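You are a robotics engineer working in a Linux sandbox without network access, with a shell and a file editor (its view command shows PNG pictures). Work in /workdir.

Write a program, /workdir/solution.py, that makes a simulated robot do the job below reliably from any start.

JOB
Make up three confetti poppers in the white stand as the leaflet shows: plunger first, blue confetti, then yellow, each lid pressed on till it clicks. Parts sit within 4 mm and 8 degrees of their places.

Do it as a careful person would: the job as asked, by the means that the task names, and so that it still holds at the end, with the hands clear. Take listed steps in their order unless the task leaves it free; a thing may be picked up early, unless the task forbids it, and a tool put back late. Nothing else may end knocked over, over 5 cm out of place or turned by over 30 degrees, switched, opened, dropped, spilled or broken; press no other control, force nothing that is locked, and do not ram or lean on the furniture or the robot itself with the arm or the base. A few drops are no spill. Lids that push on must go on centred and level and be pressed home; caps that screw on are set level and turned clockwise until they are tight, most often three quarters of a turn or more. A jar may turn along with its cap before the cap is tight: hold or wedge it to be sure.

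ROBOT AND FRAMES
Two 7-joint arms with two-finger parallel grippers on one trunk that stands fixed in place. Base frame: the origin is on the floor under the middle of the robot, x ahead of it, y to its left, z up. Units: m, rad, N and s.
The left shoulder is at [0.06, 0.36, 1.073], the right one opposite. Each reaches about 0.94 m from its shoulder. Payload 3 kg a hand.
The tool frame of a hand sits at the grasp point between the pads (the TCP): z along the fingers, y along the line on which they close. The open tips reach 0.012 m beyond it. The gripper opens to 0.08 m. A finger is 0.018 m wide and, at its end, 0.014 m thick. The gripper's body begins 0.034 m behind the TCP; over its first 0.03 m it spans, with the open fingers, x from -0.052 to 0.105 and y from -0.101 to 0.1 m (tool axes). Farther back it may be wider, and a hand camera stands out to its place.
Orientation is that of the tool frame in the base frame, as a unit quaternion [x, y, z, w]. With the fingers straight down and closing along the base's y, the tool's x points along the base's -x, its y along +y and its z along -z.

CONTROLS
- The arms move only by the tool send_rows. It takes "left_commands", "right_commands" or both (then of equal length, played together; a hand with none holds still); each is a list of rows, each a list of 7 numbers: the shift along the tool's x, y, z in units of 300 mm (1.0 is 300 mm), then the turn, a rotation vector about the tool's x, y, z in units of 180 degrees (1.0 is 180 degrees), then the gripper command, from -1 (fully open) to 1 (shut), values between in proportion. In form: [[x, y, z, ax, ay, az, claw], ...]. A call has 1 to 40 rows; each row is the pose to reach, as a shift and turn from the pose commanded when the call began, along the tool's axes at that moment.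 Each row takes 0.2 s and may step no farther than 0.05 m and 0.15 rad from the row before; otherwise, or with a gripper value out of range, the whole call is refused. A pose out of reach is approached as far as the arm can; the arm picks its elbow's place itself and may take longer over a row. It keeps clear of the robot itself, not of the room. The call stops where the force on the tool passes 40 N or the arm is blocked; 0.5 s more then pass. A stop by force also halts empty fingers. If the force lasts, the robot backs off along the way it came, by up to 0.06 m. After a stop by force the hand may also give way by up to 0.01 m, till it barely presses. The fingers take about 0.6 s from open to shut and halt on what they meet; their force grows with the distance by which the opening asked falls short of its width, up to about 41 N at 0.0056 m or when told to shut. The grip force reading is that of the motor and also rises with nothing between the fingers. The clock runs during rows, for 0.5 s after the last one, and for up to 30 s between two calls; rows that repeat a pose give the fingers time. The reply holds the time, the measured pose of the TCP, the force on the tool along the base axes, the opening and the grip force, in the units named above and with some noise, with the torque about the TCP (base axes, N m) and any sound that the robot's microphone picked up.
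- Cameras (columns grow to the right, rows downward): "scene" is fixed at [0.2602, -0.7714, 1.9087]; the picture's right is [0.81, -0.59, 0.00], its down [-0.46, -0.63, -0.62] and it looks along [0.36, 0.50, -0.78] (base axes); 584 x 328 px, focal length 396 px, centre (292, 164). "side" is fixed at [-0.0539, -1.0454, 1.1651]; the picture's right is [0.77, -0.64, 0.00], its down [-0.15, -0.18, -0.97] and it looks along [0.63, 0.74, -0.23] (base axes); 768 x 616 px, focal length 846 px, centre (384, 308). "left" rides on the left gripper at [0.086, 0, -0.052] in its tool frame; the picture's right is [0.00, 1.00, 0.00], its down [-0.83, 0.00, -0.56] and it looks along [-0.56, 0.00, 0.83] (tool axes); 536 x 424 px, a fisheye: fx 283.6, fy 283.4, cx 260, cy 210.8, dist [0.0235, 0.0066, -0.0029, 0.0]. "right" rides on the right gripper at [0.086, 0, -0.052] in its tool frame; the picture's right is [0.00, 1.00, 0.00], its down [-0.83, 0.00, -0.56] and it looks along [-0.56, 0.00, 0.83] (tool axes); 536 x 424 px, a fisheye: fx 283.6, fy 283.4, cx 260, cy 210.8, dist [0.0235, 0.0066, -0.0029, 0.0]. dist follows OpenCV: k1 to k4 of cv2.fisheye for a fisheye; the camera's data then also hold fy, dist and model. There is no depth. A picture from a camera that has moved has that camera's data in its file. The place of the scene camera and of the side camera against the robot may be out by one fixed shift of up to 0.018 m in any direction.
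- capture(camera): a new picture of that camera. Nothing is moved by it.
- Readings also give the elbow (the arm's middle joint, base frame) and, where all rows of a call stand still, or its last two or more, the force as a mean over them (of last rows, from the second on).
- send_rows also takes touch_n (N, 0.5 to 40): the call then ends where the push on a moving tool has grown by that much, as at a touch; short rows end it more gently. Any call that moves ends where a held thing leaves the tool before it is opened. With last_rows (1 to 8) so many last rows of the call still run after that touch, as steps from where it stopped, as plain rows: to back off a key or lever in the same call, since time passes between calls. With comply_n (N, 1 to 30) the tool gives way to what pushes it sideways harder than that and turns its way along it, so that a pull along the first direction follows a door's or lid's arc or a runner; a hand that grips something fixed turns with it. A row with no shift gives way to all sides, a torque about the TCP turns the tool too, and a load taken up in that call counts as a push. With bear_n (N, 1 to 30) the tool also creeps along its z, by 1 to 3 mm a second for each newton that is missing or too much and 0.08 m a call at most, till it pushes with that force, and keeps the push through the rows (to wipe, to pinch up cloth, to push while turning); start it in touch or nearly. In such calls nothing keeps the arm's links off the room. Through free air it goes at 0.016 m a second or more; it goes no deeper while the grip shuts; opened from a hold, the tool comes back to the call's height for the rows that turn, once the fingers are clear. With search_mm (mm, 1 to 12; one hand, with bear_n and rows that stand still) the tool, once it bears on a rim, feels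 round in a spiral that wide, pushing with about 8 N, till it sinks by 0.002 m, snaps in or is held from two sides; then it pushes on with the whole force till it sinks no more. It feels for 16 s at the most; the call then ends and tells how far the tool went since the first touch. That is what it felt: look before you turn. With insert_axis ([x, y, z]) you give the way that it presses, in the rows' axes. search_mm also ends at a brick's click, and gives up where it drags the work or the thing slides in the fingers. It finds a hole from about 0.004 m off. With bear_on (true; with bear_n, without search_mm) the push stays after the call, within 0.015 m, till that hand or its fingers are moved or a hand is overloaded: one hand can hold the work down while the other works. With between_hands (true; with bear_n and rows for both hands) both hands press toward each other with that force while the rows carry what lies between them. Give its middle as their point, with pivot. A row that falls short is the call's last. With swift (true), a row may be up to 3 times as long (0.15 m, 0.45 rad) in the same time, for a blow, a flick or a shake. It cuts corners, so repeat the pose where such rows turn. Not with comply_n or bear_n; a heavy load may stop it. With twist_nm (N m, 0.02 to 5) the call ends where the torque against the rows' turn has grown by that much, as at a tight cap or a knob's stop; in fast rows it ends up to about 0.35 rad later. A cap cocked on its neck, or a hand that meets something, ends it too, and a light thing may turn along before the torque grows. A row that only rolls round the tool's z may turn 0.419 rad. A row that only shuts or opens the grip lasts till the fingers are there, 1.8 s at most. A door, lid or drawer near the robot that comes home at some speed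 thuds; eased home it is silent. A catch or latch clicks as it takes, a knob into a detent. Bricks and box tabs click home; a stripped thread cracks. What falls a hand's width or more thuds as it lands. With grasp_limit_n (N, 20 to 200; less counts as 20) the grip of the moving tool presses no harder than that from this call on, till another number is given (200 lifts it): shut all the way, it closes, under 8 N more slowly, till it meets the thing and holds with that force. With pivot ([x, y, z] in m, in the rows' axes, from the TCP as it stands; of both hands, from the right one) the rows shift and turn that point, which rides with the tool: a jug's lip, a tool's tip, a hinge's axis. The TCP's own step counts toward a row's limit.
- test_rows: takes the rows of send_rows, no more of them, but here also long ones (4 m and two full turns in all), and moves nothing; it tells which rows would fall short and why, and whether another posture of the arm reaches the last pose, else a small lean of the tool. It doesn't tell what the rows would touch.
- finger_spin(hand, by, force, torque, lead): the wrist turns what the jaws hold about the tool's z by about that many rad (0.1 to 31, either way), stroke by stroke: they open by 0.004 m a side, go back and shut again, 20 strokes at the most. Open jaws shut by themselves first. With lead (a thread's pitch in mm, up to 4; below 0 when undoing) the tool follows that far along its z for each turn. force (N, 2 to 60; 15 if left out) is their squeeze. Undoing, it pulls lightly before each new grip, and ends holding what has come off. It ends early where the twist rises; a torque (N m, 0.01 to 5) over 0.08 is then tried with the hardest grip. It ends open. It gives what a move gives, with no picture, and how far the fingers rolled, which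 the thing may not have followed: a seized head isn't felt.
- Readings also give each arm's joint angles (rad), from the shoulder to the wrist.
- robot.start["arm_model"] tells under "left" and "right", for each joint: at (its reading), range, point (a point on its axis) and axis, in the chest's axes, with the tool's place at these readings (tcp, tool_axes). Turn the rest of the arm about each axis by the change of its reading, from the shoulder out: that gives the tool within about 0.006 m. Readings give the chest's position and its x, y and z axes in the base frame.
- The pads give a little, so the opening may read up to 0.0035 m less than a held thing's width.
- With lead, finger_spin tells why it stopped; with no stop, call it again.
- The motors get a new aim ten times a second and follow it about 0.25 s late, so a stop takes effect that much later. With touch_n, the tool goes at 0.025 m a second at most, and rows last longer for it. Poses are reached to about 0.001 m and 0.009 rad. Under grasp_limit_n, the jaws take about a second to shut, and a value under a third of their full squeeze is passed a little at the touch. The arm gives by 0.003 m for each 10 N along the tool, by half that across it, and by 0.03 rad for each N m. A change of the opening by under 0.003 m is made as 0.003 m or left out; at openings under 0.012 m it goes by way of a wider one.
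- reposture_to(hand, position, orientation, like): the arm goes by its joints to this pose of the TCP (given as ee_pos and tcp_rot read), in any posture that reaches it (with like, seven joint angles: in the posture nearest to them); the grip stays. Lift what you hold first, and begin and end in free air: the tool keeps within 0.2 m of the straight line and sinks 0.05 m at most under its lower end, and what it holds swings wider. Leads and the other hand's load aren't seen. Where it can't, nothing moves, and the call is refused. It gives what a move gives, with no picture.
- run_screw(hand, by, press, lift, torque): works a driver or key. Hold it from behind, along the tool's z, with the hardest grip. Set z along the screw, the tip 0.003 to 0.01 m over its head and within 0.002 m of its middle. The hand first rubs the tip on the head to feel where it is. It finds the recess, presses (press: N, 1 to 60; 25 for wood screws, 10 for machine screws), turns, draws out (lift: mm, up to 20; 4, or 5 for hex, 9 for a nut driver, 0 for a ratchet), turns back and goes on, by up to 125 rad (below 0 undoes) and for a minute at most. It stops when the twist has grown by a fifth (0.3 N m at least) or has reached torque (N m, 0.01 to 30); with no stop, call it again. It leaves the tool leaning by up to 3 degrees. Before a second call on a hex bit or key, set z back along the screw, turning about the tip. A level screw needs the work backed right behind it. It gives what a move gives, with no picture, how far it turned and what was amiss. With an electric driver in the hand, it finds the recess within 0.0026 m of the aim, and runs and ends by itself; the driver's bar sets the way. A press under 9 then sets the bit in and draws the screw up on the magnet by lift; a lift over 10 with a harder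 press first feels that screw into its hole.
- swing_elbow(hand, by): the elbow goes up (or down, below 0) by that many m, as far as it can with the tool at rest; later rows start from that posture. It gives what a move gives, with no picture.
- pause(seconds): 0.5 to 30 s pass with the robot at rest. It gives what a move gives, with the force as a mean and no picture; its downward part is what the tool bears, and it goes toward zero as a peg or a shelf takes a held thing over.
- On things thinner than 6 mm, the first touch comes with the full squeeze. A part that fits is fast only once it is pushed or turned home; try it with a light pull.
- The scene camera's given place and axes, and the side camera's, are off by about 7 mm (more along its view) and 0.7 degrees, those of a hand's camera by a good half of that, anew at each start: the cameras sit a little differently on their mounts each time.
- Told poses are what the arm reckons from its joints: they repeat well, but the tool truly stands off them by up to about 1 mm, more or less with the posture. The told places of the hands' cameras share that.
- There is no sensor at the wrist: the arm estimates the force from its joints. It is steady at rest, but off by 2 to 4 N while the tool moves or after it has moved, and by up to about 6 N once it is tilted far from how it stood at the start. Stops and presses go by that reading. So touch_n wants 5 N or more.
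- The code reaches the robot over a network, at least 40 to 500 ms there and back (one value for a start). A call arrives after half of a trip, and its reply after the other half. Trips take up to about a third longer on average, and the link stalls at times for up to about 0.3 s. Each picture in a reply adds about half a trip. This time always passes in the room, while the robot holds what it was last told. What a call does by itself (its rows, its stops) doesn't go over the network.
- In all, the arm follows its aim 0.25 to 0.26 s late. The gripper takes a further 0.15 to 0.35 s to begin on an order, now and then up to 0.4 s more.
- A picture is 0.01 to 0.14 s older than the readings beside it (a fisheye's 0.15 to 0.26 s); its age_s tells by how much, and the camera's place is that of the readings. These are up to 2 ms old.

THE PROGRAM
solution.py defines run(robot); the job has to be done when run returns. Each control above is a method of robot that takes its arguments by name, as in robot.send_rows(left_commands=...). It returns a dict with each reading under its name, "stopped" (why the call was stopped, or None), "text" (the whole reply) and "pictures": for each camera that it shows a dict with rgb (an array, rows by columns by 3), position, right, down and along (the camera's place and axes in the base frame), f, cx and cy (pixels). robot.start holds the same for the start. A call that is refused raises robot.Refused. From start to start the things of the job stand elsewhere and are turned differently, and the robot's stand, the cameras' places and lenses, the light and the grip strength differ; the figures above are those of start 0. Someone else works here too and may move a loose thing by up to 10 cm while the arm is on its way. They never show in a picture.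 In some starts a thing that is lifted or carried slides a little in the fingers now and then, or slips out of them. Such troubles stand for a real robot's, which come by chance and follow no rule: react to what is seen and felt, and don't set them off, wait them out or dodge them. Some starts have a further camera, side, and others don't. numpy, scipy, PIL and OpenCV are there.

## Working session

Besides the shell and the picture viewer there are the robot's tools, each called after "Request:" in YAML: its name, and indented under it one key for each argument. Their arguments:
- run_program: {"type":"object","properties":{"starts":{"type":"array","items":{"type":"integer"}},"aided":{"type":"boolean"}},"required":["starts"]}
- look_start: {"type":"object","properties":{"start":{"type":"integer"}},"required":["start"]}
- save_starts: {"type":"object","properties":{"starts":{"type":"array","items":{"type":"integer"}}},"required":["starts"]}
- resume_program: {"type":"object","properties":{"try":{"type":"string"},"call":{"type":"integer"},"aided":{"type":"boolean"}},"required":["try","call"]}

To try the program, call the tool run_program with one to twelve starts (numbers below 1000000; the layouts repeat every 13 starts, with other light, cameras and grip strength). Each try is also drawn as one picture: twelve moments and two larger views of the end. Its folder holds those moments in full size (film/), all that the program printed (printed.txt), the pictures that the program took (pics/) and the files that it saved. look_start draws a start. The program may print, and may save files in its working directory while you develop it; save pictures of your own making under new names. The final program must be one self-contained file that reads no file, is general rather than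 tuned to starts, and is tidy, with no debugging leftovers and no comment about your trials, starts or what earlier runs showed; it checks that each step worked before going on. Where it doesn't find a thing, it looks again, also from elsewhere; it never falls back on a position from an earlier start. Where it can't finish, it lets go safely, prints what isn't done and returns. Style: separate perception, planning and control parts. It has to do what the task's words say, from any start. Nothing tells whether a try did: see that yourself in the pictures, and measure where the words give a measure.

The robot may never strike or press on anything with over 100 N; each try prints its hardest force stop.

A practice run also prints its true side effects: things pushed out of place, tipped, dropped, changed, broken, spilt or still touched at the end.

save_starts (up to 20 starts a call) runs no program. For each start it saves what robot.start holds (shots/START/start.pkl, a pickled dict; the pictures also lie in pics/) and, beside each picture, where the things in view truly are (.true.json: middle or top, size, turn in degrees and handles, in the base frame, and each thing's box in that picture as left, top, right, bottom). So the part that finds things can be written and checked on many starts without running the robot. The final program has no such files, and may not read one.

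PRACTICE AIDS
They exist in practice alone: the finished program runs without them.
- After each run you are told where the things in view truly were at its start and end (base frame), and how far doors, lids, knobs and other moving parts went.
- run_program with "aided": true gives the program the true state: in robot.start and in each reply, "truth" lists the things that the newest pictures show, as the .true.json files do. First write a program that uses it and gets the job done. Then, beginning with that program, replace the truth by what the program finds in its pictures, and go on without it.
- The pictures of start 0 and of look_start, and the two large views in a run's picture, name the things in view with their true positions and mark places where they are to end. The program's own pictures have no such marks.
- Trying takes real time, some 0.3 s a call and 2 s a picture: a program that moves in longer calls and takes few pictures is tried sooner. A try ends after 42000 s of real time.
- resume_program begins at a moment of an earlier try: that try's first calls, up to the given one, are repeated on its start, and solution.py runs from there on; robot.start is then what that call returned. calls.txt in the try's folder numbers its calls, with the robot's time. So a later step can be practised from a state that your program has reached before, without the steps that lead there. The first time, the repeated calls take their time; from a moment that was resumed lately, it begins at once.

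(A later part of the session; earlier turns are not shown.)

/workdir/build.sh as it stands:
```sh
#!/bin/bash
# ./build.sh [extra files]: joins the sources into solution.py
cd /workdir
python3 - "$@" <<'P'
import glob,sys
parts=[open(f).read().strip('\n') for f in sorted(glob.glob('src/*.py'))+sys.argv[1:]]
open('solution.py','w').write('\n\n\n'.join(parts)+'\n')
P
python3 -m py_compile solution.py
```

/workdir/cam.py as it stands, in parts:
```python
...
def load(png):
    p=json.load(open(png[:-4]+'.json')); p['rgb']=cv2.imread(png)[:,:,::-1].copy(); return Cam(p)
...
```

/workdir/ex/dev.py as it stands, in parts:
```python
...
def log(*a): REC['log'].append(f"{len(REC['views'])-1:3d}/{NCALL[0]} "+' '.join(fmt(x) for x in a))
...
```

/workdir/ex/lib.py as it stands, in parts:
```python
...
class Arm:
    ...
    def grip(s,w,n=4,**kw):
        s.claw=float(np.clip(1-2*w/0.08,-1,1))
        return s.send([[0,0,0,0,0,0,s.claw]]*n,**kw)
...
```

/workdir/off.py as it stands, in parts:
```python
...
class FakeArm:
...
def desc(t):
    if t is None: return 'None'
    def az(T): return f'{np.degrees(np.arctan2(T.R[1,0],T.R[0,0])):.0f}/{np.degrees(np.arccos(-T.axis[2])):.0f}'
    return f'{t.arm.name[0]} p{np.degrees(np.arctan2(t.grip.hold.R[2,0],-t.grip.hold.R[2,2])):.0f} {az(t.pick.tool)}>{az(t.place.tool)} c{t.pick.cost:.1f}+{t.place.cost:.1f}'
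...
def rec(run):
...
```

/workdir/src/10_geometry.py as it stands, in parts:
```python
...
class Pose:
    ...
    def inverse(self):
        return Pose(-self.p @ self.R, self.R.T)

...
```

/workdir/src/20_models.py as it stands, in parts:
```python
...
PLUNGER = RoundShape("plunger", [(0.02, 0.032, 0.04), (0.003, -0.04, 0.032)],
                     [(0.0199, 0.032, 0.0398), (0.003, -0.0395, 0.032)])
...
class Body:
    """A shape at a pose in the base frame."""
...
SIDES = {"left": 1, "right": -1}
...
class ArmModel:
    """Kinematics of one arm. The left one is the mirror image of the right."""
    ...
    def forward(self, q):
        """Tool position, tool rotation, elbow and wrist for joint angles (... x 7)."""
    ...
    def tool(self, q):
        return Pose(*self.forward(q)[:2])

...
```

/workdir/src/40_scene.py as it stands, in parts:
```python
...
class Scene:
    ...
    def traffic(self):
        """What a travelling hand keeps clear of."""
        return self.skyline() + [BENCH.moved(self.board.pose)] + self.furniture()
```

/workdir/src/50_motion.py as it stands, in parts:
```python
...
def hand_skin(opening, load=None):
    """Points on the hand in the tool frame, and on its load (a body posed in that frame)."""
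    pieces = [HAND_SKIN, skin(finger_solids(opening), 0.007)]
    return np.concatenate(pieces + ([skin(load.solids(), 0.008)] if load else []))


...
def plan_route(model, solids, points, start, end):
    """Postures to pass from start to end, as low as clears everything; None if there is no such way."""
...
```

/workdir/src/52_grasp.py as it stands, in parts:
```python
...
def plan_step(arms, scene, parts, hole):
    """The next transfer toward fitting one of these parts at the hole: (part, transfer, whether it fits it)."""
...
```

View /workdir/v/a.png

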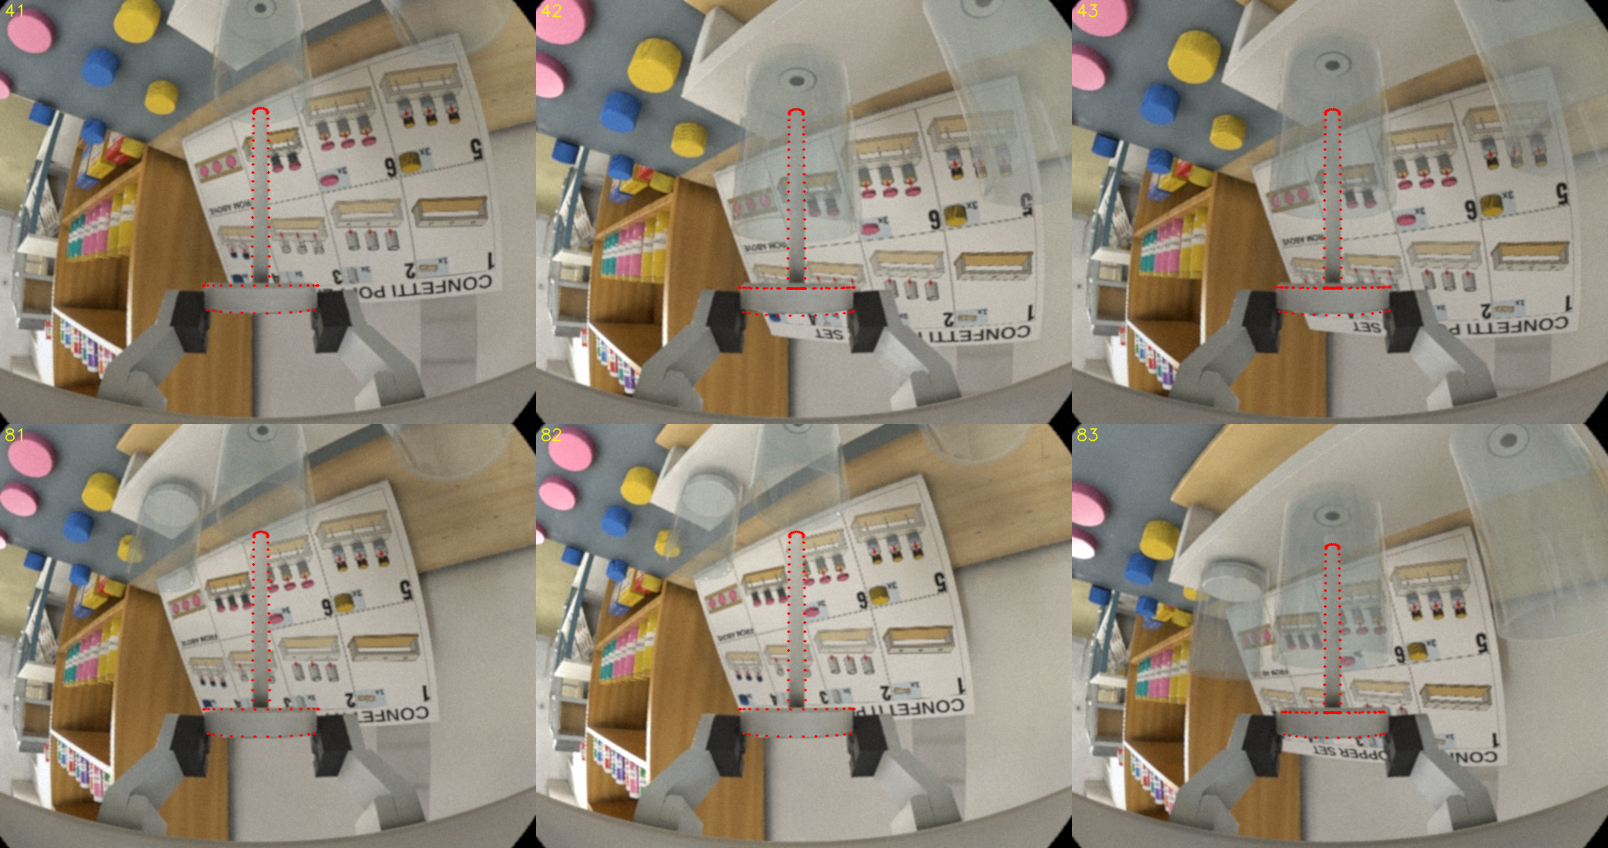

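```bash
cd /workdir && sed -n '/^ 38\//,/^ 42\//p' runs/009_start14/log.txt | cut -c1-130 | grep -v "profile\|fit"; sed -n '198,215p' runs/009_start14/calls.txt | tr '\n' ';'; echo; sed -n '/^ 58\//,/^ 61\//p' runs/009_start16/log.txt | cut -c1-130 | grep -v "profile\|fit"; sed -n '328,342p' runs/009_start16/calls.txt | tr '\n' ';'
cat > t_ref.py <<'E'
from off import *
for run,k,hole,lay in (('009_start14',39,0,1),('009_start16',59,0,3)):
    R=rec(run);v=R[k];sc=v.scene;st=pickle.load(open(f'shots/{lay}/start.pkl','rb'))
    arms=[FakeArm(n,st) for n in SIDES];arms[0].joints=R.raw[k-1]['joints'] if R.raw[k-1]['arm']=='left' else np.array([-0.237, -0.56, -0.005, 2.595, -0.003, 1.105, -0.246])
    p,t,fit=plan_step(arms,sc,[p for p in sc.loose if p.shape is PLUNGER],hole);print(desc(t))
    m=t.arm.model;sc.loose.remove(p);load=Body(PLUNGER,t.grip.hold.inverse())
    q0=R.raw[k]['joints'];route=plan_route(m,sc.traffic(),hand_skin(t.grip.width,load),q0,t.place.posture)
    for a,b in zip([q0]+route,route):
        n=int(np.ceil(np.abs(b-a).max()/1.3))
        for j in range(n+1):
            q=a+(b-a)*j/n;f=m.forward(q);print(j,q.round(2),f[0].round(3),'elb',f[2].round(2),'wr',f[3].round(2))
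E
export OMP_NUM_THREADS=1; python3 t_ref.py
```

```text
 38/190     seated 0.46 0.18 0.0448
 38/190 == plunger 0 l w40 p-40 1/38>140/40 c0.5+0.8 True t=276.4
 39/195   seen 0.67 0.67 [-0.0 -0.2 1.0] 1.14
 40/199   seen 0.74 0.70 [-0.1 -0.2 1.4] 1.17
 40/202   gripped 0.0388 0.0400
 40/205   TROUBLE the left arm can't take a posture (it found no way there; nothing moved)
 41/211   set down [-0.1 0.3 0.7] [-3.6 0.7 4.4]
 41/215   FAILED the left arm can't take a posture (it found no way there; nothing moved)
 52/260   stand 0.65 [800.9 21.1 748.7]
 52/260   again ['bl78', 'bl63', 'bl76', 'ye82', 'ye80', 'ye81', 'li87', 'li87', 'li74', 'pl59', 'pl62', 'pl68']
 52/260 == plunger 0 l w40 p-40 1/37>140/40 c0.5+0.8 True t=353.4
 53/268   seen 0.66 0.66 [0.0 0.1 1.1] 1.07
 54/272   seen 0.73 0.69 [-0.0 -0.1 1.2] 1.41
 54/275   gripped 0.0388 0.0400
 54/278   TROUBLE the left arm can't take a posture (it found no way there; nothing moved)
 55/284    STOP touch
 55/284   set down [-0.5 -0.2 1.9] [-0.8 0.0 -0.1]
 55/288   FAILED the left arm can't take a posture (it found no way there; nothing moved)
 66/333   stand 0.62 [801.6 20.0 749.2]
 66/333   again ['bl80', 'bl73', 'bl74', 'ye82', 'ye82', 'ye75', 'li86', 'li87', 'li68', 'pl61', 'pl61', 'pl66']
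 66/333 == plunger 0 l w40 p-40 1/38>140/40 c0.5+0.8 True t=453.6
 67/341   seen 0.65 0.65 [0.2 -0.2 0.6] 1.21
 68/345   seen 0.73 0.70 [0.1 -0.2 0.9] 1.88
 68/348   gripped 0.0388 0.0400
 68/351   TROUBLE the left arm can't take a posture (it found no way there; nothing moved)
 69/357   set down [-0.4 0.0 -1.3] [-0.9 -0.1 1.1]
 69/361   FAILED the left arm can't take a posture (it found no way there; nothing moved)
 80/406   stand 0.70 [800.9 20.9 748.7]
 80/406   again ['bl80', 'bl78', 'bl77', 'ye82', 'ye80', 'ye82', 'li86', 'li86', 'li73', 'pl61', 'pl61', 'pl65']
 80/406 == plunger 0 l w40 p-40 1/37>140/40 c0.5+0.8 True t=554.4
 81/414   seen 0.67 0.67 [0.1 -0.1 1.0] 1.18
 82/418   seen 0.73 0.69 [0.1 -0.2 0.8] 1.50
 82/421   gripped 0.0388 0.0400
 82/424   TROUBLE the left arm can't take a posture (it found no way there; nothing moved)
 83/430   set down [-0.8 0.1 -1.9] [-1.3 0.6 2.3]
 83/434   FAILED the left arm can't take a posture (it found no way there; nothing moved)
 94/479   stand 0.65 [800.7 21.1 748.7]
 94/479   again ['bl76', 'bl65', 'bl77', 'ye82', 'ye79', 'ye80', 'li87', 'li87', 'li73', 'pl60', 'pl63', 'pl69']
 94/479 == plunger 0 l w40 p-40 1/37>140/40 c0.5+0.8 True t=654.8
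 95/487   seen 0.66 0.66 [-0.0 -0.3 0.8] 1.15
 96/491   seen 0.73 0.69 [-0.2 -0.2 1.2] 1.75
 96/494   gripped 0.0388 0.0400
 96/497   TROUBLE the left arm can't take a posture (it found no way there; nothing moved)
 97/503    STOP touch
 97/503   set down [-0.2 0.0 1.6] [-2.0 -0.7 2.2]
 97/507   FAILED the left arm can't take a posture (it found no way there; nothing moved)
108/552   stand 0.63 [801.4 19.6 749.1]
108/552   again ['bl81', 'bl73', 'bl75', 'ye82', 'ye82', 'ye76', 'li86', 'li87', 'li66', 'pl61', 'pl62', 'pl65']
108/552 == plunger 0 l w40 p-40 1/38>140/40 c0.5+0.8 True t=756.6
109/559   seen 0.66 0.66 [-0.2 -0.1 1.0] 1.45
110/563   seen 0.74 0.71 [-0.2 -0.1 0.7] 1.33
110/566   gripped 0.0388 0.0400
110/569   TROUBLE the left arm can't take a posture (it found no way there; nothing moved)
111/575    STOP touch
111/575   set down [-0.8 -0.3 0.9] [-3.0 -0.5 2.4]
111/579   FAILED the left arm can't take a posture (it found no way there; nothing moved)
122/624   stand 0.69 [800.8 20.4 748.6]
122/624   again ['bl80', 'bl78', 'bl78', 'ye82', 'ye80', 'ye81', 'li87', 'li86', 'li72', 'pl62', 'pl61', 'pl64']
122/624 == plunger 1 l w40 p-40 1/38>140/40 c0.5+0.7 True t=854.1
123/632   seen 0.66 0.66 [-0.1 -0.5 0.8] 1.08
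124/636   seen 0.74 0.69 [-0.2 -0.3 1.3] 1.19
124/639   gripped 0.0388 0.0400
126/649   load SLID 0.61 [-2.2 0.1 1.2] [-0.0 1.2 0.0]
126/649     stand 0.53 [0.1 0.1 0.4]
126/649     tube 0.35 [0.3 -0.5 -0.1]
127/652   load  0.51 [-0.3 -0.1 -0.1] [-0.1 -0.0 0.0]
127/652     stand 0.55 [0.7 0.0 0.0]
127/652     tube 0.45 [-0.2 -0.4 0.6]
128/655   load  0.52 [-0.0 -0.3 -0.6] [-0.0 0.0 0.0]
128/655     stand 0.52 [0.5 0.3 0.2]
128/655     tube 0.50 [-0.2 -0.4 0.6]
128/657   peck (0, 0) [0.2 -0.1 0.5] 7.00
129/666     seated 0.43 0.17 0.0000
129/666 == plunger 2 l w40 p-50 -135/27>120/50 c0.5+0.5 True t=929.2
130/671   seen 0.65 0.65 [-0.1 0.2 0.4] 0.38
131/675   seen 0.74 0.73 [-0.0 -0.2 -0.5] 0.14
131/678   gripped 0.0388 0.0400
133/688   load  0.58 [0.4 0.0 -0.4] [0.0 0.4 -0.0]
133/688     stand 0.53 [-0.3 0.8 0.6]
133/688     tube 0.38 [0.1 0.2 0.2]
134/691   load  0.42 [0.7 0.3 -0.0] [0.0 -0.4 -0.0]
134/691     stand 0.45 [0.9 -0.2 -0.4]
134/691     tube 0.44 [0.8 -0.4 0.5]
136/697   load SLID 0.48 [-1.0 0.1 -0.3] [0.0 2.6 -0.0]
136/697     stand 0.43 [0.7 -0.3 -0.3]
136/697     tube 0.49 [0.7 -0.5 0.7]
136/699   peck (0, 0) [-0.6 -0.1 0.2] 7.00
137/708     seated 0.48 0.21 0.14
137/708 == blue confetti 2 r w38 p30 41/31>40/30 c0.6+0.9 True t=984.1
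138/714   seen 0.67 0.67 [-0.5 0.7 -0.5] 2.37
139/718   seen 0.75 0.64 [0.3 0.9 -0.0] 1.20
139/721   gripped 0.0371 0.0380
140/729   load  0.61 [-0.5 1.0 -0.3] [-0.0 0.2 -0.0]
140/729     stand 0.72 [1.1 -1.2 0.9]
140/729     tube 0.55 [1.1 -1.9 0.9]
141/732   load  0.61 [-0.3 1.2 -0.1] [-0.0 0.1 -0.0]
141/732     stand 0.66 [1.3 -1.3 0.6]
141/732     tube 0.57 [1.2 -2.0 0.4]
142/735   load  0.62 [-0.2 1.4 -0.3] [-0.0 0.1 -0.0]
142/735     stand 0.62 [1.4 -1.3 0.6]
142/735     tube 0.61 [1.3 -2.0 0.8]
142/737   peck (0, 0) [-0.2 0.2 -0.2] 8.00
143/745     seated 0.70 0.69 1.00
143/745 == blue confetti 1 r w38 p20 21/21>40/20 c0.7+0.7 True t=988.4
144/751   seen 0.67 0.67 [-0.1 0.3 -0.3] 2.56
145/755   seen 0.75 0.64 [0.2 0.3 0.4] 2.32
145/758   gripped 0.0377 0.0380
146/764   load  0.60 [-0.4 1.1 -0.2] [0.0 -0.1 0.0]
146/764     stand 0.72 [1.0 -1.2 0.9]
146/764     tube 0.56 [0.0 -1.6 0.9]
147/767   load  0.60 [-0.6 1.0 -0.5] [0.0 -0.1 0.0]
147/767     stand 0.70 [1.0 -1.4 1.0]
147/767     tube 0.52 [-0.2 -1.9 0.0]
148/770   load  0.60 [-0.2 1.3 -0.3] [0.0 -0.1 0.0]
148/770     stand 0.70 [1.4 -1.3 0.9]
148/770     tube 0.53 [0.1 -1.9 0.3]
148/772   peck (0, 0) [-0.5 -0.8 0.2] 8.00
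149/780     seated 0.70 0.68 1.00
149/780 == yellow confetti 2 r w38 p30 21/30>40/30 c0.7+0.9 True t=988.4
150/786   seen 0.71 0.71 [1.2 0.4 3.1] 1.95
151/790   seen 0.80 0.69 [1.5 0.5 2.6] 3.53
151/793   gripped 0.0374 0.0380
152/800   load  0.56 [-0.5 1.5 0.8] [-0.0 -0.0 -0.0]
152/800     stand 0.72 [1.2 -1.1 1.0]
152/800     tube 0.64 [0.7 -1.8 1.1]
153/803   load  0.55 [-0.4 1.2 0.6] [-0.0 -0.1 -0.0]
153/803     stand 0.63 [1.2 -1.0 0.5]
153/803     tube 0.67 [0.7 -1.7 1.0]
154/806   load  0.45 [-0.3 0.3 0.7] [-0.0 -0.1 -0.0]
154/806     stand 0.65 [1.4 -0.8 -0.3]
154/806     tube 0.67 [0.8 -1.8 0.2]
154/808   peck (0, 0) [0.3 -0.2 0.2] 8.00
155/816     seated 0.70 0.60 1.00
155/816 == yellow confetti 1 r w38 p20 -50/21>40/20 c0.9+0.7 True t=988.4
156/821   seen 0.69 0.69 [0.8 -1.0 2.1] 2.95
157/825   seen 0.77 0.67 [-0.1 -0.2 -0.5] 1.64
157/828   gripped 0.0381 0.0380
157/830    STOP the held thing left the tool
157/830   TROUBLE it left the fingers
157/830   FAILED it left the fingers
168/878   stand 0.75 [800.7 20.8 749.0]
168/878   again ['bl63', 'ye80', 'li87', 'li87', 'li74', 'pl59']
168/878   found yellow confetti ['[99.9 -370.7 15.1]2']
168/878 == yellow confetti 1 r w38 p30 9/32>40/30 c0.9+0.7 True t=1183.3
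169/882   seen 0.71 0.71 [-0.1 0.1 0.6] 0.60
170/886   seen 0.78 0.67 [1.1 0.2 2.6] 3.57
170/889   gripped 0.0371 0.0380
171/895   load  0.56 [-0.8 1.5 1.0] [-0.1 -0.2 -0.0]
171/895     stand 0.68 [1.2 -1.7 0.9]
171/895     tube 0.65 [-0.1 -2.0 0.7]
172/898   load  0.58 [-0.9 1.4 1.1] [-0.0 -0.1 -0.0]
172/898     stand 0.68 [1.0 -1.7 0.9]
172/898     tube 0.65 [-0.3 -1.8 0.8]
174/904   load SLID 0.73 [2.2 1.4 -0.3] [0.0 -8.7 0.0]
174/904     stand 0.65 [1.1 -1.5 0.8]
174/904     tube 0.65 [-0.3 -1.7 0.6]
174/906   peck (0, 0) [0.7 0.0 1.2] 8.00
175/914     seated 0.72 0.65 1.00
175/914 == lid 2 r w54 p30 -105/23>30/30 c0.4+1.2 True t=1183.3
176/919   seen 0.69 0.69 [0.0 0.2 -0.2] 0.94
177/923   seen 0.76 0.68 [0.1 0.6 -0.1] 3.98
177/926   gripped 0.0530 0.0540
178/932   load  0.58 [-0.6 1.3 -0.1] [-0.0 0.0 -0.0]
178/932     stand 0.64 [1.1 -1.5 0.6]
178/932     tube 0.67 [0.6 -2.3 0.3]
180/938   load SLID 0.73 [-1.5 1.5 1.6] [0.0 -6.6 0.0]
180/938     stand 0.62 [1.2 -1.5 0.7]
180/938     tube 0.67 [0.5 -1.9 0.8]
181/941   load  0.66 [-0.2 -0.1 0.0] [0.0 -0.1 0.0]
181/941     stand 0.63 [0.7 -1.4 0.6]
181/941     tube 0.36 [0.5 -1.6 0.5]
181/943   peck (0, 0) [0.8 0.1 1.7] 9.00
181/945     press 2.79 1.30 0.0530
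181/946     press 1.39 2.70 0.0530
181/947     press 1.19 5.70 0.0530
181/948     press 1.29 8.30 0.0530
181/949     press 1.09 11.80 0.0530
181/950     press 0.99 14.10 0.0530
181/951    HEARD snap
181/951     press -0.51 15.80 0.0530
182/960     seated 0.69 0.41 1.00
182/960 == lid 1 r w54 p20 80/20>30/20 c0.5+1.0 True t=1183.3
183/967   seen 0.69 0.69 [-0.3 -0.3 -1.6] 0.58
184/971   seen 0.83 0.73 [0.1 -0.1 0.1] 0.30
184/974   gripped 0.0524 0.0540
185/982   load  0.59 [-0.2 0.6 1.2] [-0.1 0.2 -0.0]
185/982     stand 0.68 [1.4 -1.3 0.4]
185/982     tube 0.64 [0.6 -2.0 0.3]
186/985   load  0.62 [1.3 1.1 0.5] [0.1 0.0 0.0]
186/985     stand 0.59 [1.1 -1.6 0.8]
186/985     tube 0.64 [0.9 -1.8 0.4]
187/988   load  0.58 [-0.1 0.4 0.9] [-0.1 0.1 -0.0]
187/988     stand 0.64 [1.0 -1.7 0.9]
187/988     tube 0.61 [0.6 -2.1 0.4]
187/990   peck (0, 0) [-0.5 -0.5 0.5] 9.00
187/992     press 3.04 3.80 0.0524
187/993     press 3.14 6.40 0.0524
187/994     press 3.04 9.10 0.0524
187/995     press 1.94 12.10 0.0520
187/996     press 0.24 12.90 0.0517
187/997     press -0.16 15.30 0.0517
188/1006     seated 0.69 0.40 1.00
188/1009 END [1, 5, 5] {2}
198 290.2 s pause;199 290.3 s capture;200 292.2 s send_rows;201 293.8 s send_rows;202 294.9 s pause;203 295.9 s send_rows;204 297.5 s send_rows;205 299.0 s reposture_to;206 300.5 s reposture_to;207 301.6 s pause;208 301.7 s capture;209 306.5 s send_rows;210 309.3 s send_rows;211 310.9 s send_rows;212 312.0 s pause;213 313.0 s send_rows;214 314.6 s send_rows;215 315.8 s send_rows;
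 58/318     seated 0.39 0.17 0.0049
 58/318 == plunger 0 l w8 p180 19/43>-85/24 c0.6+0.5 False t=607.9
 59/323   seen 0.63 0.63 [0.4 0.3 0.3] 0.67
 60/327   seen 0.68 0.64 [0.7 0.3 1.3] 1.65
 60/330   gripped 0.0084 0.0080
 60/334   TROUBLE the left arm can't take a posture (it found no way there; nothing moved)
328 636.5 s send_rows;329 638.2 s send_rows;330 639.6 s pause;331 640.9 s send_rows;332 642.8 s send_rows;333 644.3 s reposture_to;334 646.1 s reposture_to;335 647.5 s pause;336 647.9 s capture;337 653.2 s send_rows;338 656.5 s send_rows;339 658.0 s send_rows;340 659.4 s pause;341 660.7 s send_rows;342 662.5 s send_rows;l p-40 1/38>140/40 c0.5+0.8
0 [-0.13  0.35 -0.08  2.17 -2.2   0.05 -1.08] [0.624 0.418 0.878] elb [0.24 0.39 1.34] wr [0.53 0.46 1.08]
1 [ 0.07  0.43  0.13  1.84 -0.93  0.25 -0.83] [0.779 0.195 1.017] elb [0.26 0.34 1.33] wr [0.6  0.26 1.14]
0 [ 0.07  0.43  0.13  1.84 -0.93  0.25 -0.83] [0.779 0.195 1.017] elb [0.26 0.34 1.33] wr [0.6  0.26 1.14]
1 [ 0.41  0.8   0.15  1.33  0.11  0.33 -0.32] [ 0.799 -0.063  0.997] elb [0.32 0.24 1.23] wr [0.63 0.04 1.1 ]
l p180 19/43>-85/24 c0.6+0.5
0 [-0.08  0.41  0.29  2.1  -2.28  0.17 -0.54] [0.639 0.19  0.886] elb [0.26 0.35 1.33] wr [0.55 0.27 1.08]
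1 [-0.05  0.24  0.22  2.2  -2.06  0.08 -0.74] [0.621 0.195 0.946] elb [0.21 0.35 1.36] wr [0.52 0.29 1.13]
0 [-0.05  0.24  0.22  2.2  -2.06  0.08 -0.74] [0.621 0.195 0.946] elb [0.21 0.35 1.36] wr [0.52 0.29 1.13]
1 [ 0.11  0.3   0.16  2.06 -0.81  0.54  0.48] [0.688 0.211 0.968] elb [0.23 0.33 1.35] wr [0.55 0.23 1.14]
2 [0.27 0.36 0.1  1.92 0.45 1.01 1.7 ] [0.602 0.094 0.95 ] elb [0.24 0.3  1.34] wr [0.56 0.18 1.16]
0 [0.27 0.36 0.1  1.92 0.45 1.01 1.7 ] [0.602 0.094 0.95 ] elb [0.24 0.3  1.34] wr [0.56 0.18 1.16]
1 [0.27 0.5  0.11 1.86 0.45 0.92 1.67] [0.618 0.086 0.89 ] elb [0.27 0.29 1.31] wr [0.58 0.17 1.1 ]
```

```bash
cd /workdir && cat > ex/p2.py <<'E'
def run(robot):
    st=dict(robot.start);st.setdefault('arm_model',{'left':{'point':[[0.06,0.36,0.0]]}})
    m=ArmModel('left',st);q0=np.array(st['left_joint angles']);q1=np.array([0.07,0.43,0.13,1.84,-0.93,0.25,-0.83])
    print(q0,np.round(m.tool(q0).p-st['left_ee_pos'],4))
    def go(q,tag):
        t=m.tool(q)
        try:
            r=robot.reposture_to(hand='left',position=t.p.tolist(),orientation=Rotation.from_matrix(t.R).as_quat().tolist(),like=list(map(float,q)))
            print(tag,'ok',np.round(np.array(r['left_joint angles'])-q,2));return True
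        except robot.Refused as e: print(tag,'refused',e);return False
    for f in (1.0,0.9,0.75,0.5,0.25):
        if go(q0+(q1-q0)*f,f):
            if not go(q0,'back'): break
    for f in (0.25,0.5,0.75,1.0): go(q0+(q1-q0)*f,('seq',f))
E
./build.sh ex/p2.py; sed -n 1,3p runs/009_start14/calls.txt
```

```text
1 1.8 s reposture_to
2 2.6 s send_rows
3 4.3 s reposture_to
```

Request:
resume_program:
  try: "009_start14"
  call: 204

```text
start 14: the program ran to its end; ended at 307 s after 7 calls; force stops 0; side effects: wk plunger is still touched; picture: runs/010_start14/film.png
truly, at the start (base frame, m): popper tube middle [0.759, 0.28, 0.79], turned -174.0 degrees; popper plunger middle [0.772, 0.471, 0.752], turned 121.0 degrees; blue confetti stack middle [0.85, -0.18, 0.762], turned -90.0 degrees; yellow confetti stack middle [0.85, -0.265, 0.762], turned -90.0 degrees; popper tube middle [0.626, 0.321, 0.79], turned -163.0 degrees; popper plunger middle [0.669, 0.425, 0.761], turned -79.0 degrees; blue confetti stack middle [0.777, -0.377, 0.762], turned -39.0 degrees; yellow confetti stack middle [0.765, -0.18, 0.762], turned -90.0 degrees; popper tube middle [0.638, 0.066, 0.79], turned -58.0 degrees; popper plunger middle [0.585, 0.217, 0.756], turned 145.0 degrees; blue confetti stack middle [0.765, -0.265, 0.762], turned -90.0 degrees; yellow confetti stack middle [0.85, -0.35, 0.762], turned -90.0 degrees; popper lid middle [0.675, -0.18, 0.755], turned -90.0 degrees; popper lid middle [0.675, -0.265, 0.755], turned -90.0 degrees; popper lid middle [0.593, -0.399, 0.752], turned 51.0 degrees; popper kit board middle [0.75, 0.02, 0.764], turned -90.0 degrees
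truly, at the end (base frame, m): popper tube middle [0.801, 0.104, 0.859], turned 126.0 degrees; popper plunger middle [0.772, 0.471, 0.752], turned 121.0 degrees; blue confetti stack middle [0.85, -0.18, 0.762], turned -90.0 degrees; yellow confetti stack middle [0.85, -0.265, 0.762], turned -90.0 degrees; popper tube middle [0.799, 0.02, 0.859], turned 137.0 degrees; popper plunger middle [0.809, 0.22, 0.996], turned -4.0 degrees; blue confetti stack middle [0.777, -0.377, 0.762], turned -39.0 degrees; yellow confetti stack middle [0.765, -0.18, 0.762], turned -90.0 degrees; popper tube middle [0.801, -0.066, 0.859], turned -88.0 degrees; popper plunger middle [0.584, 0.218, 0.756], turned 145.0 degrees; blue confetti stack middle [0.765, -0.265, 0.762], turned -90.0 degrees; yellow confetti stack middle [0.85, -0.35, 0.762], turned -90.0 degrees; popper lid middle [0.675, -0.18, 0.755], turned -90.0 degrees; popper lid middle [0.675, -0.265, 0.755], turned -90.0 degrees; popper lid middle [0.593, -0.399, 0.752], turned 51.0 degrees; popper stand middle [0.8, 0.02, 0.79], turned -90.0 degrees
[-0.077  0.354 -0.148  2.169 -2.094  0.01  -1.171] [-0.0002  0.0003  0.    ]
1.0 refused it found no way there; nothing moved
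0.9 ok [ 0.01 -0.   -0.01  0.    0.01 -0.01 -0.01]
back refused it found no way there; nothing moved
('seq', 0.25) ok [-0.01  0.    0.01 -0.   -0.   -0.    0.01]
('seq', 0.5) ok [ 0.   -0.   -0.01  0.   -0.   -0.    0.01]
('seq', 0.75) ok [-0.01  0.    0.02 -0.   -0.    0.    0.  ]
('seq', 1.0) ok [ 0.   -0.   -0.    0.   -0.01 -0.    0.  ]
```

```bash
cd /workdir && python3 - <<'P'
import re,glob,numpy as np,collections
D=collections.defaultdict(list)
for f in sorted(glob.glob('runs/009*/log.txt')):
    cur=None
    for l in open(f):
        if '==' in l: cur=l.split('==')[1].split()[0]
        if 'profile' in l: p=np.array(l.split('profile')[1].split(),int);D[cur].append([p])
        if ' seated' in l: D[cur][-1].append(float(l.split()[-1]))
for k,v in D.items():
    print(k,'argmax mm',[int(p.argmax()*2-2) for p,c in v],'seat',[int(p[:4].max()) for p,c in v],'hi12',[int(p[7:].max()) for p,c in v],'hi20',[int(p[11:].max()) for p,c in v],'col',min(c for p,c in v))
P
grep -h "seen" runs/009*/log.txt | awk '{print $4}' | sort -n | head -5 | tr '\n' ' '; grep -h -B1 -A1 "HEARD thud\|left the tool" runs/009*/log.txt | cut -c1-100; grep -h " found" runs/009*/log.txt | grep -v "^ 20/" | cut -c1-100; grep -c "STOP touch" runs/009*/log.txt
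```

```text
tube argmax mm [0, 0, 0, 2, 0, 0, 0, 0, 0, 0, 0, 0] seat [29, 31, 41, 39, 38, 46, 29, 26, 34, 31, 31, 39] hi12 [16, 12, 22, 21, 14, 18, 15, 13, 15, 13, 16, 17] hi20 [10, 12, 22, 15, 13, 18, 14, 13, 15, 12, 10, 17] col 0.0049
plunger argmax mm [-2, 2, 2, 0, 0, -2, -2, 2, 0, 0, 0] seat [37, 34, 38, 43, 48, 38, 34, 44, 25, 36, 37] hi12 [23, 16, 18, 17, 21, 20, 18, 15, 23, 16, 17] hi20 [23, 14, 18, 17, 21, 20, 12, 15, 23, 16, 17] col 0.0
blue argmax mm [0, 0, 0, 0, 0, 0, 0, 2, 0, 0, 0] seat [72, 72, 72, 70, 70, 71, 70, 71, 68, 70, 69] hi12 [66, 61, 70, 69, 68, 65, 63, 64, 64, 66, 66] hi20 [53, 51, 55, 59, 58, 60, 59, 58, 51, 56, 55] col 1.0
yellow argmax mm [0, 0, 0, 0, 0, 0, 0, 0, 0, 0, 0] seat [69, 70, 71, 70, 72, 71, 70, 68, 66, 68, 71] hi12 [63, 63, 65, 60, 65, 64, 64, 60, 64, 62, 61] hi20 [54, 51, 59, 53, 62, 56, 55, 50, 58, 58, 58] col 1.0
lid argmax mm [0, 0, 0, 0, 0, 0, 0, 0, 0, 0, 0] seat [69, 66, 70, 69, 69, 67, 62, 65, 65, 67, 68] hi12 [40, 40, 40, 41, 40, 35, 34, 39, 37, 39, 41] hi20 [35, 35, 34, 33, 32, 32, 32, 33, 31, 32, 34] col 1.0
0.29 0.35 0.36 0.39 0.39  80/454   gripped 0.0376 0.0380
 80/457    STOP the held thing left the tool
 80/457    HEARD thud
 80/457   TROUBLE it left the fingers
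--
157/828   gripped 0.0381 0.0380
157/830    STOP the held thing left the tool
157/830   TROUBLE it left the fingers
--
 28/133   gripped 0.0455 0.0470
 28/136    STOP the held thing left the tool
 28/136    HEARD thud
 28/136   TROUBLE it left the fingers
 91/505   found blue confetti ['[120.6 -182.7 13.0]3']
 40/205   TROUBLE the left arm can't take a posture (it found no way there; nothing moved)
 41/215   FAILED the left arm can't take a posture (it found no way there; nothing moved)
 54/278   TROUBLE the left arm can't take a posture (it found no way there; nothing moved)
 55/288   FAILED the left arm can't take a posture (it found no way there; nothing moved)
 68/351   TROUBLE the left arm can't take a posture (it found no way there; nothing moved)
 69/361   FAILED the left arm can't take a posture (it found no way there; nothing moved)
 82/424   TROUBLE the left arm can't take a posture (it found no way there; nothing moved)
 83/434   FAILED the left arm can't take a posture (it found no way there; nothing moved)
 96/497   TROUBLE the left arm can't take a posture (it found no way there; nothing moved)
 97/507   FAILED the left arm can't take a posture (it found no way there; nothing moved)
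110/569   TROUBLE the left arm can't take a posture (it found no way there; nothing moved)
111/579   FAILED the left arm can't take a posture (it found no way there; nothing moved)
168/878   found yellow confetti ['[99.9 -370.7 15.1]2']
 39/181   found tube ['[-130.5 353.2 23.4]90', '[93.2 510.1 14.7]90']
 60/334   TROUBLE the left arm can't take a posture (it found no way there; nothing moved)
 61/343   FAILED the left arm can't take a posture (it found no way there; nothing moved)
runs/009_start13/log.txt:4
runs/009_start14/log.txt:4
runs/009_start15/log.txt:19
runs/009_start16/log.txt:15
```

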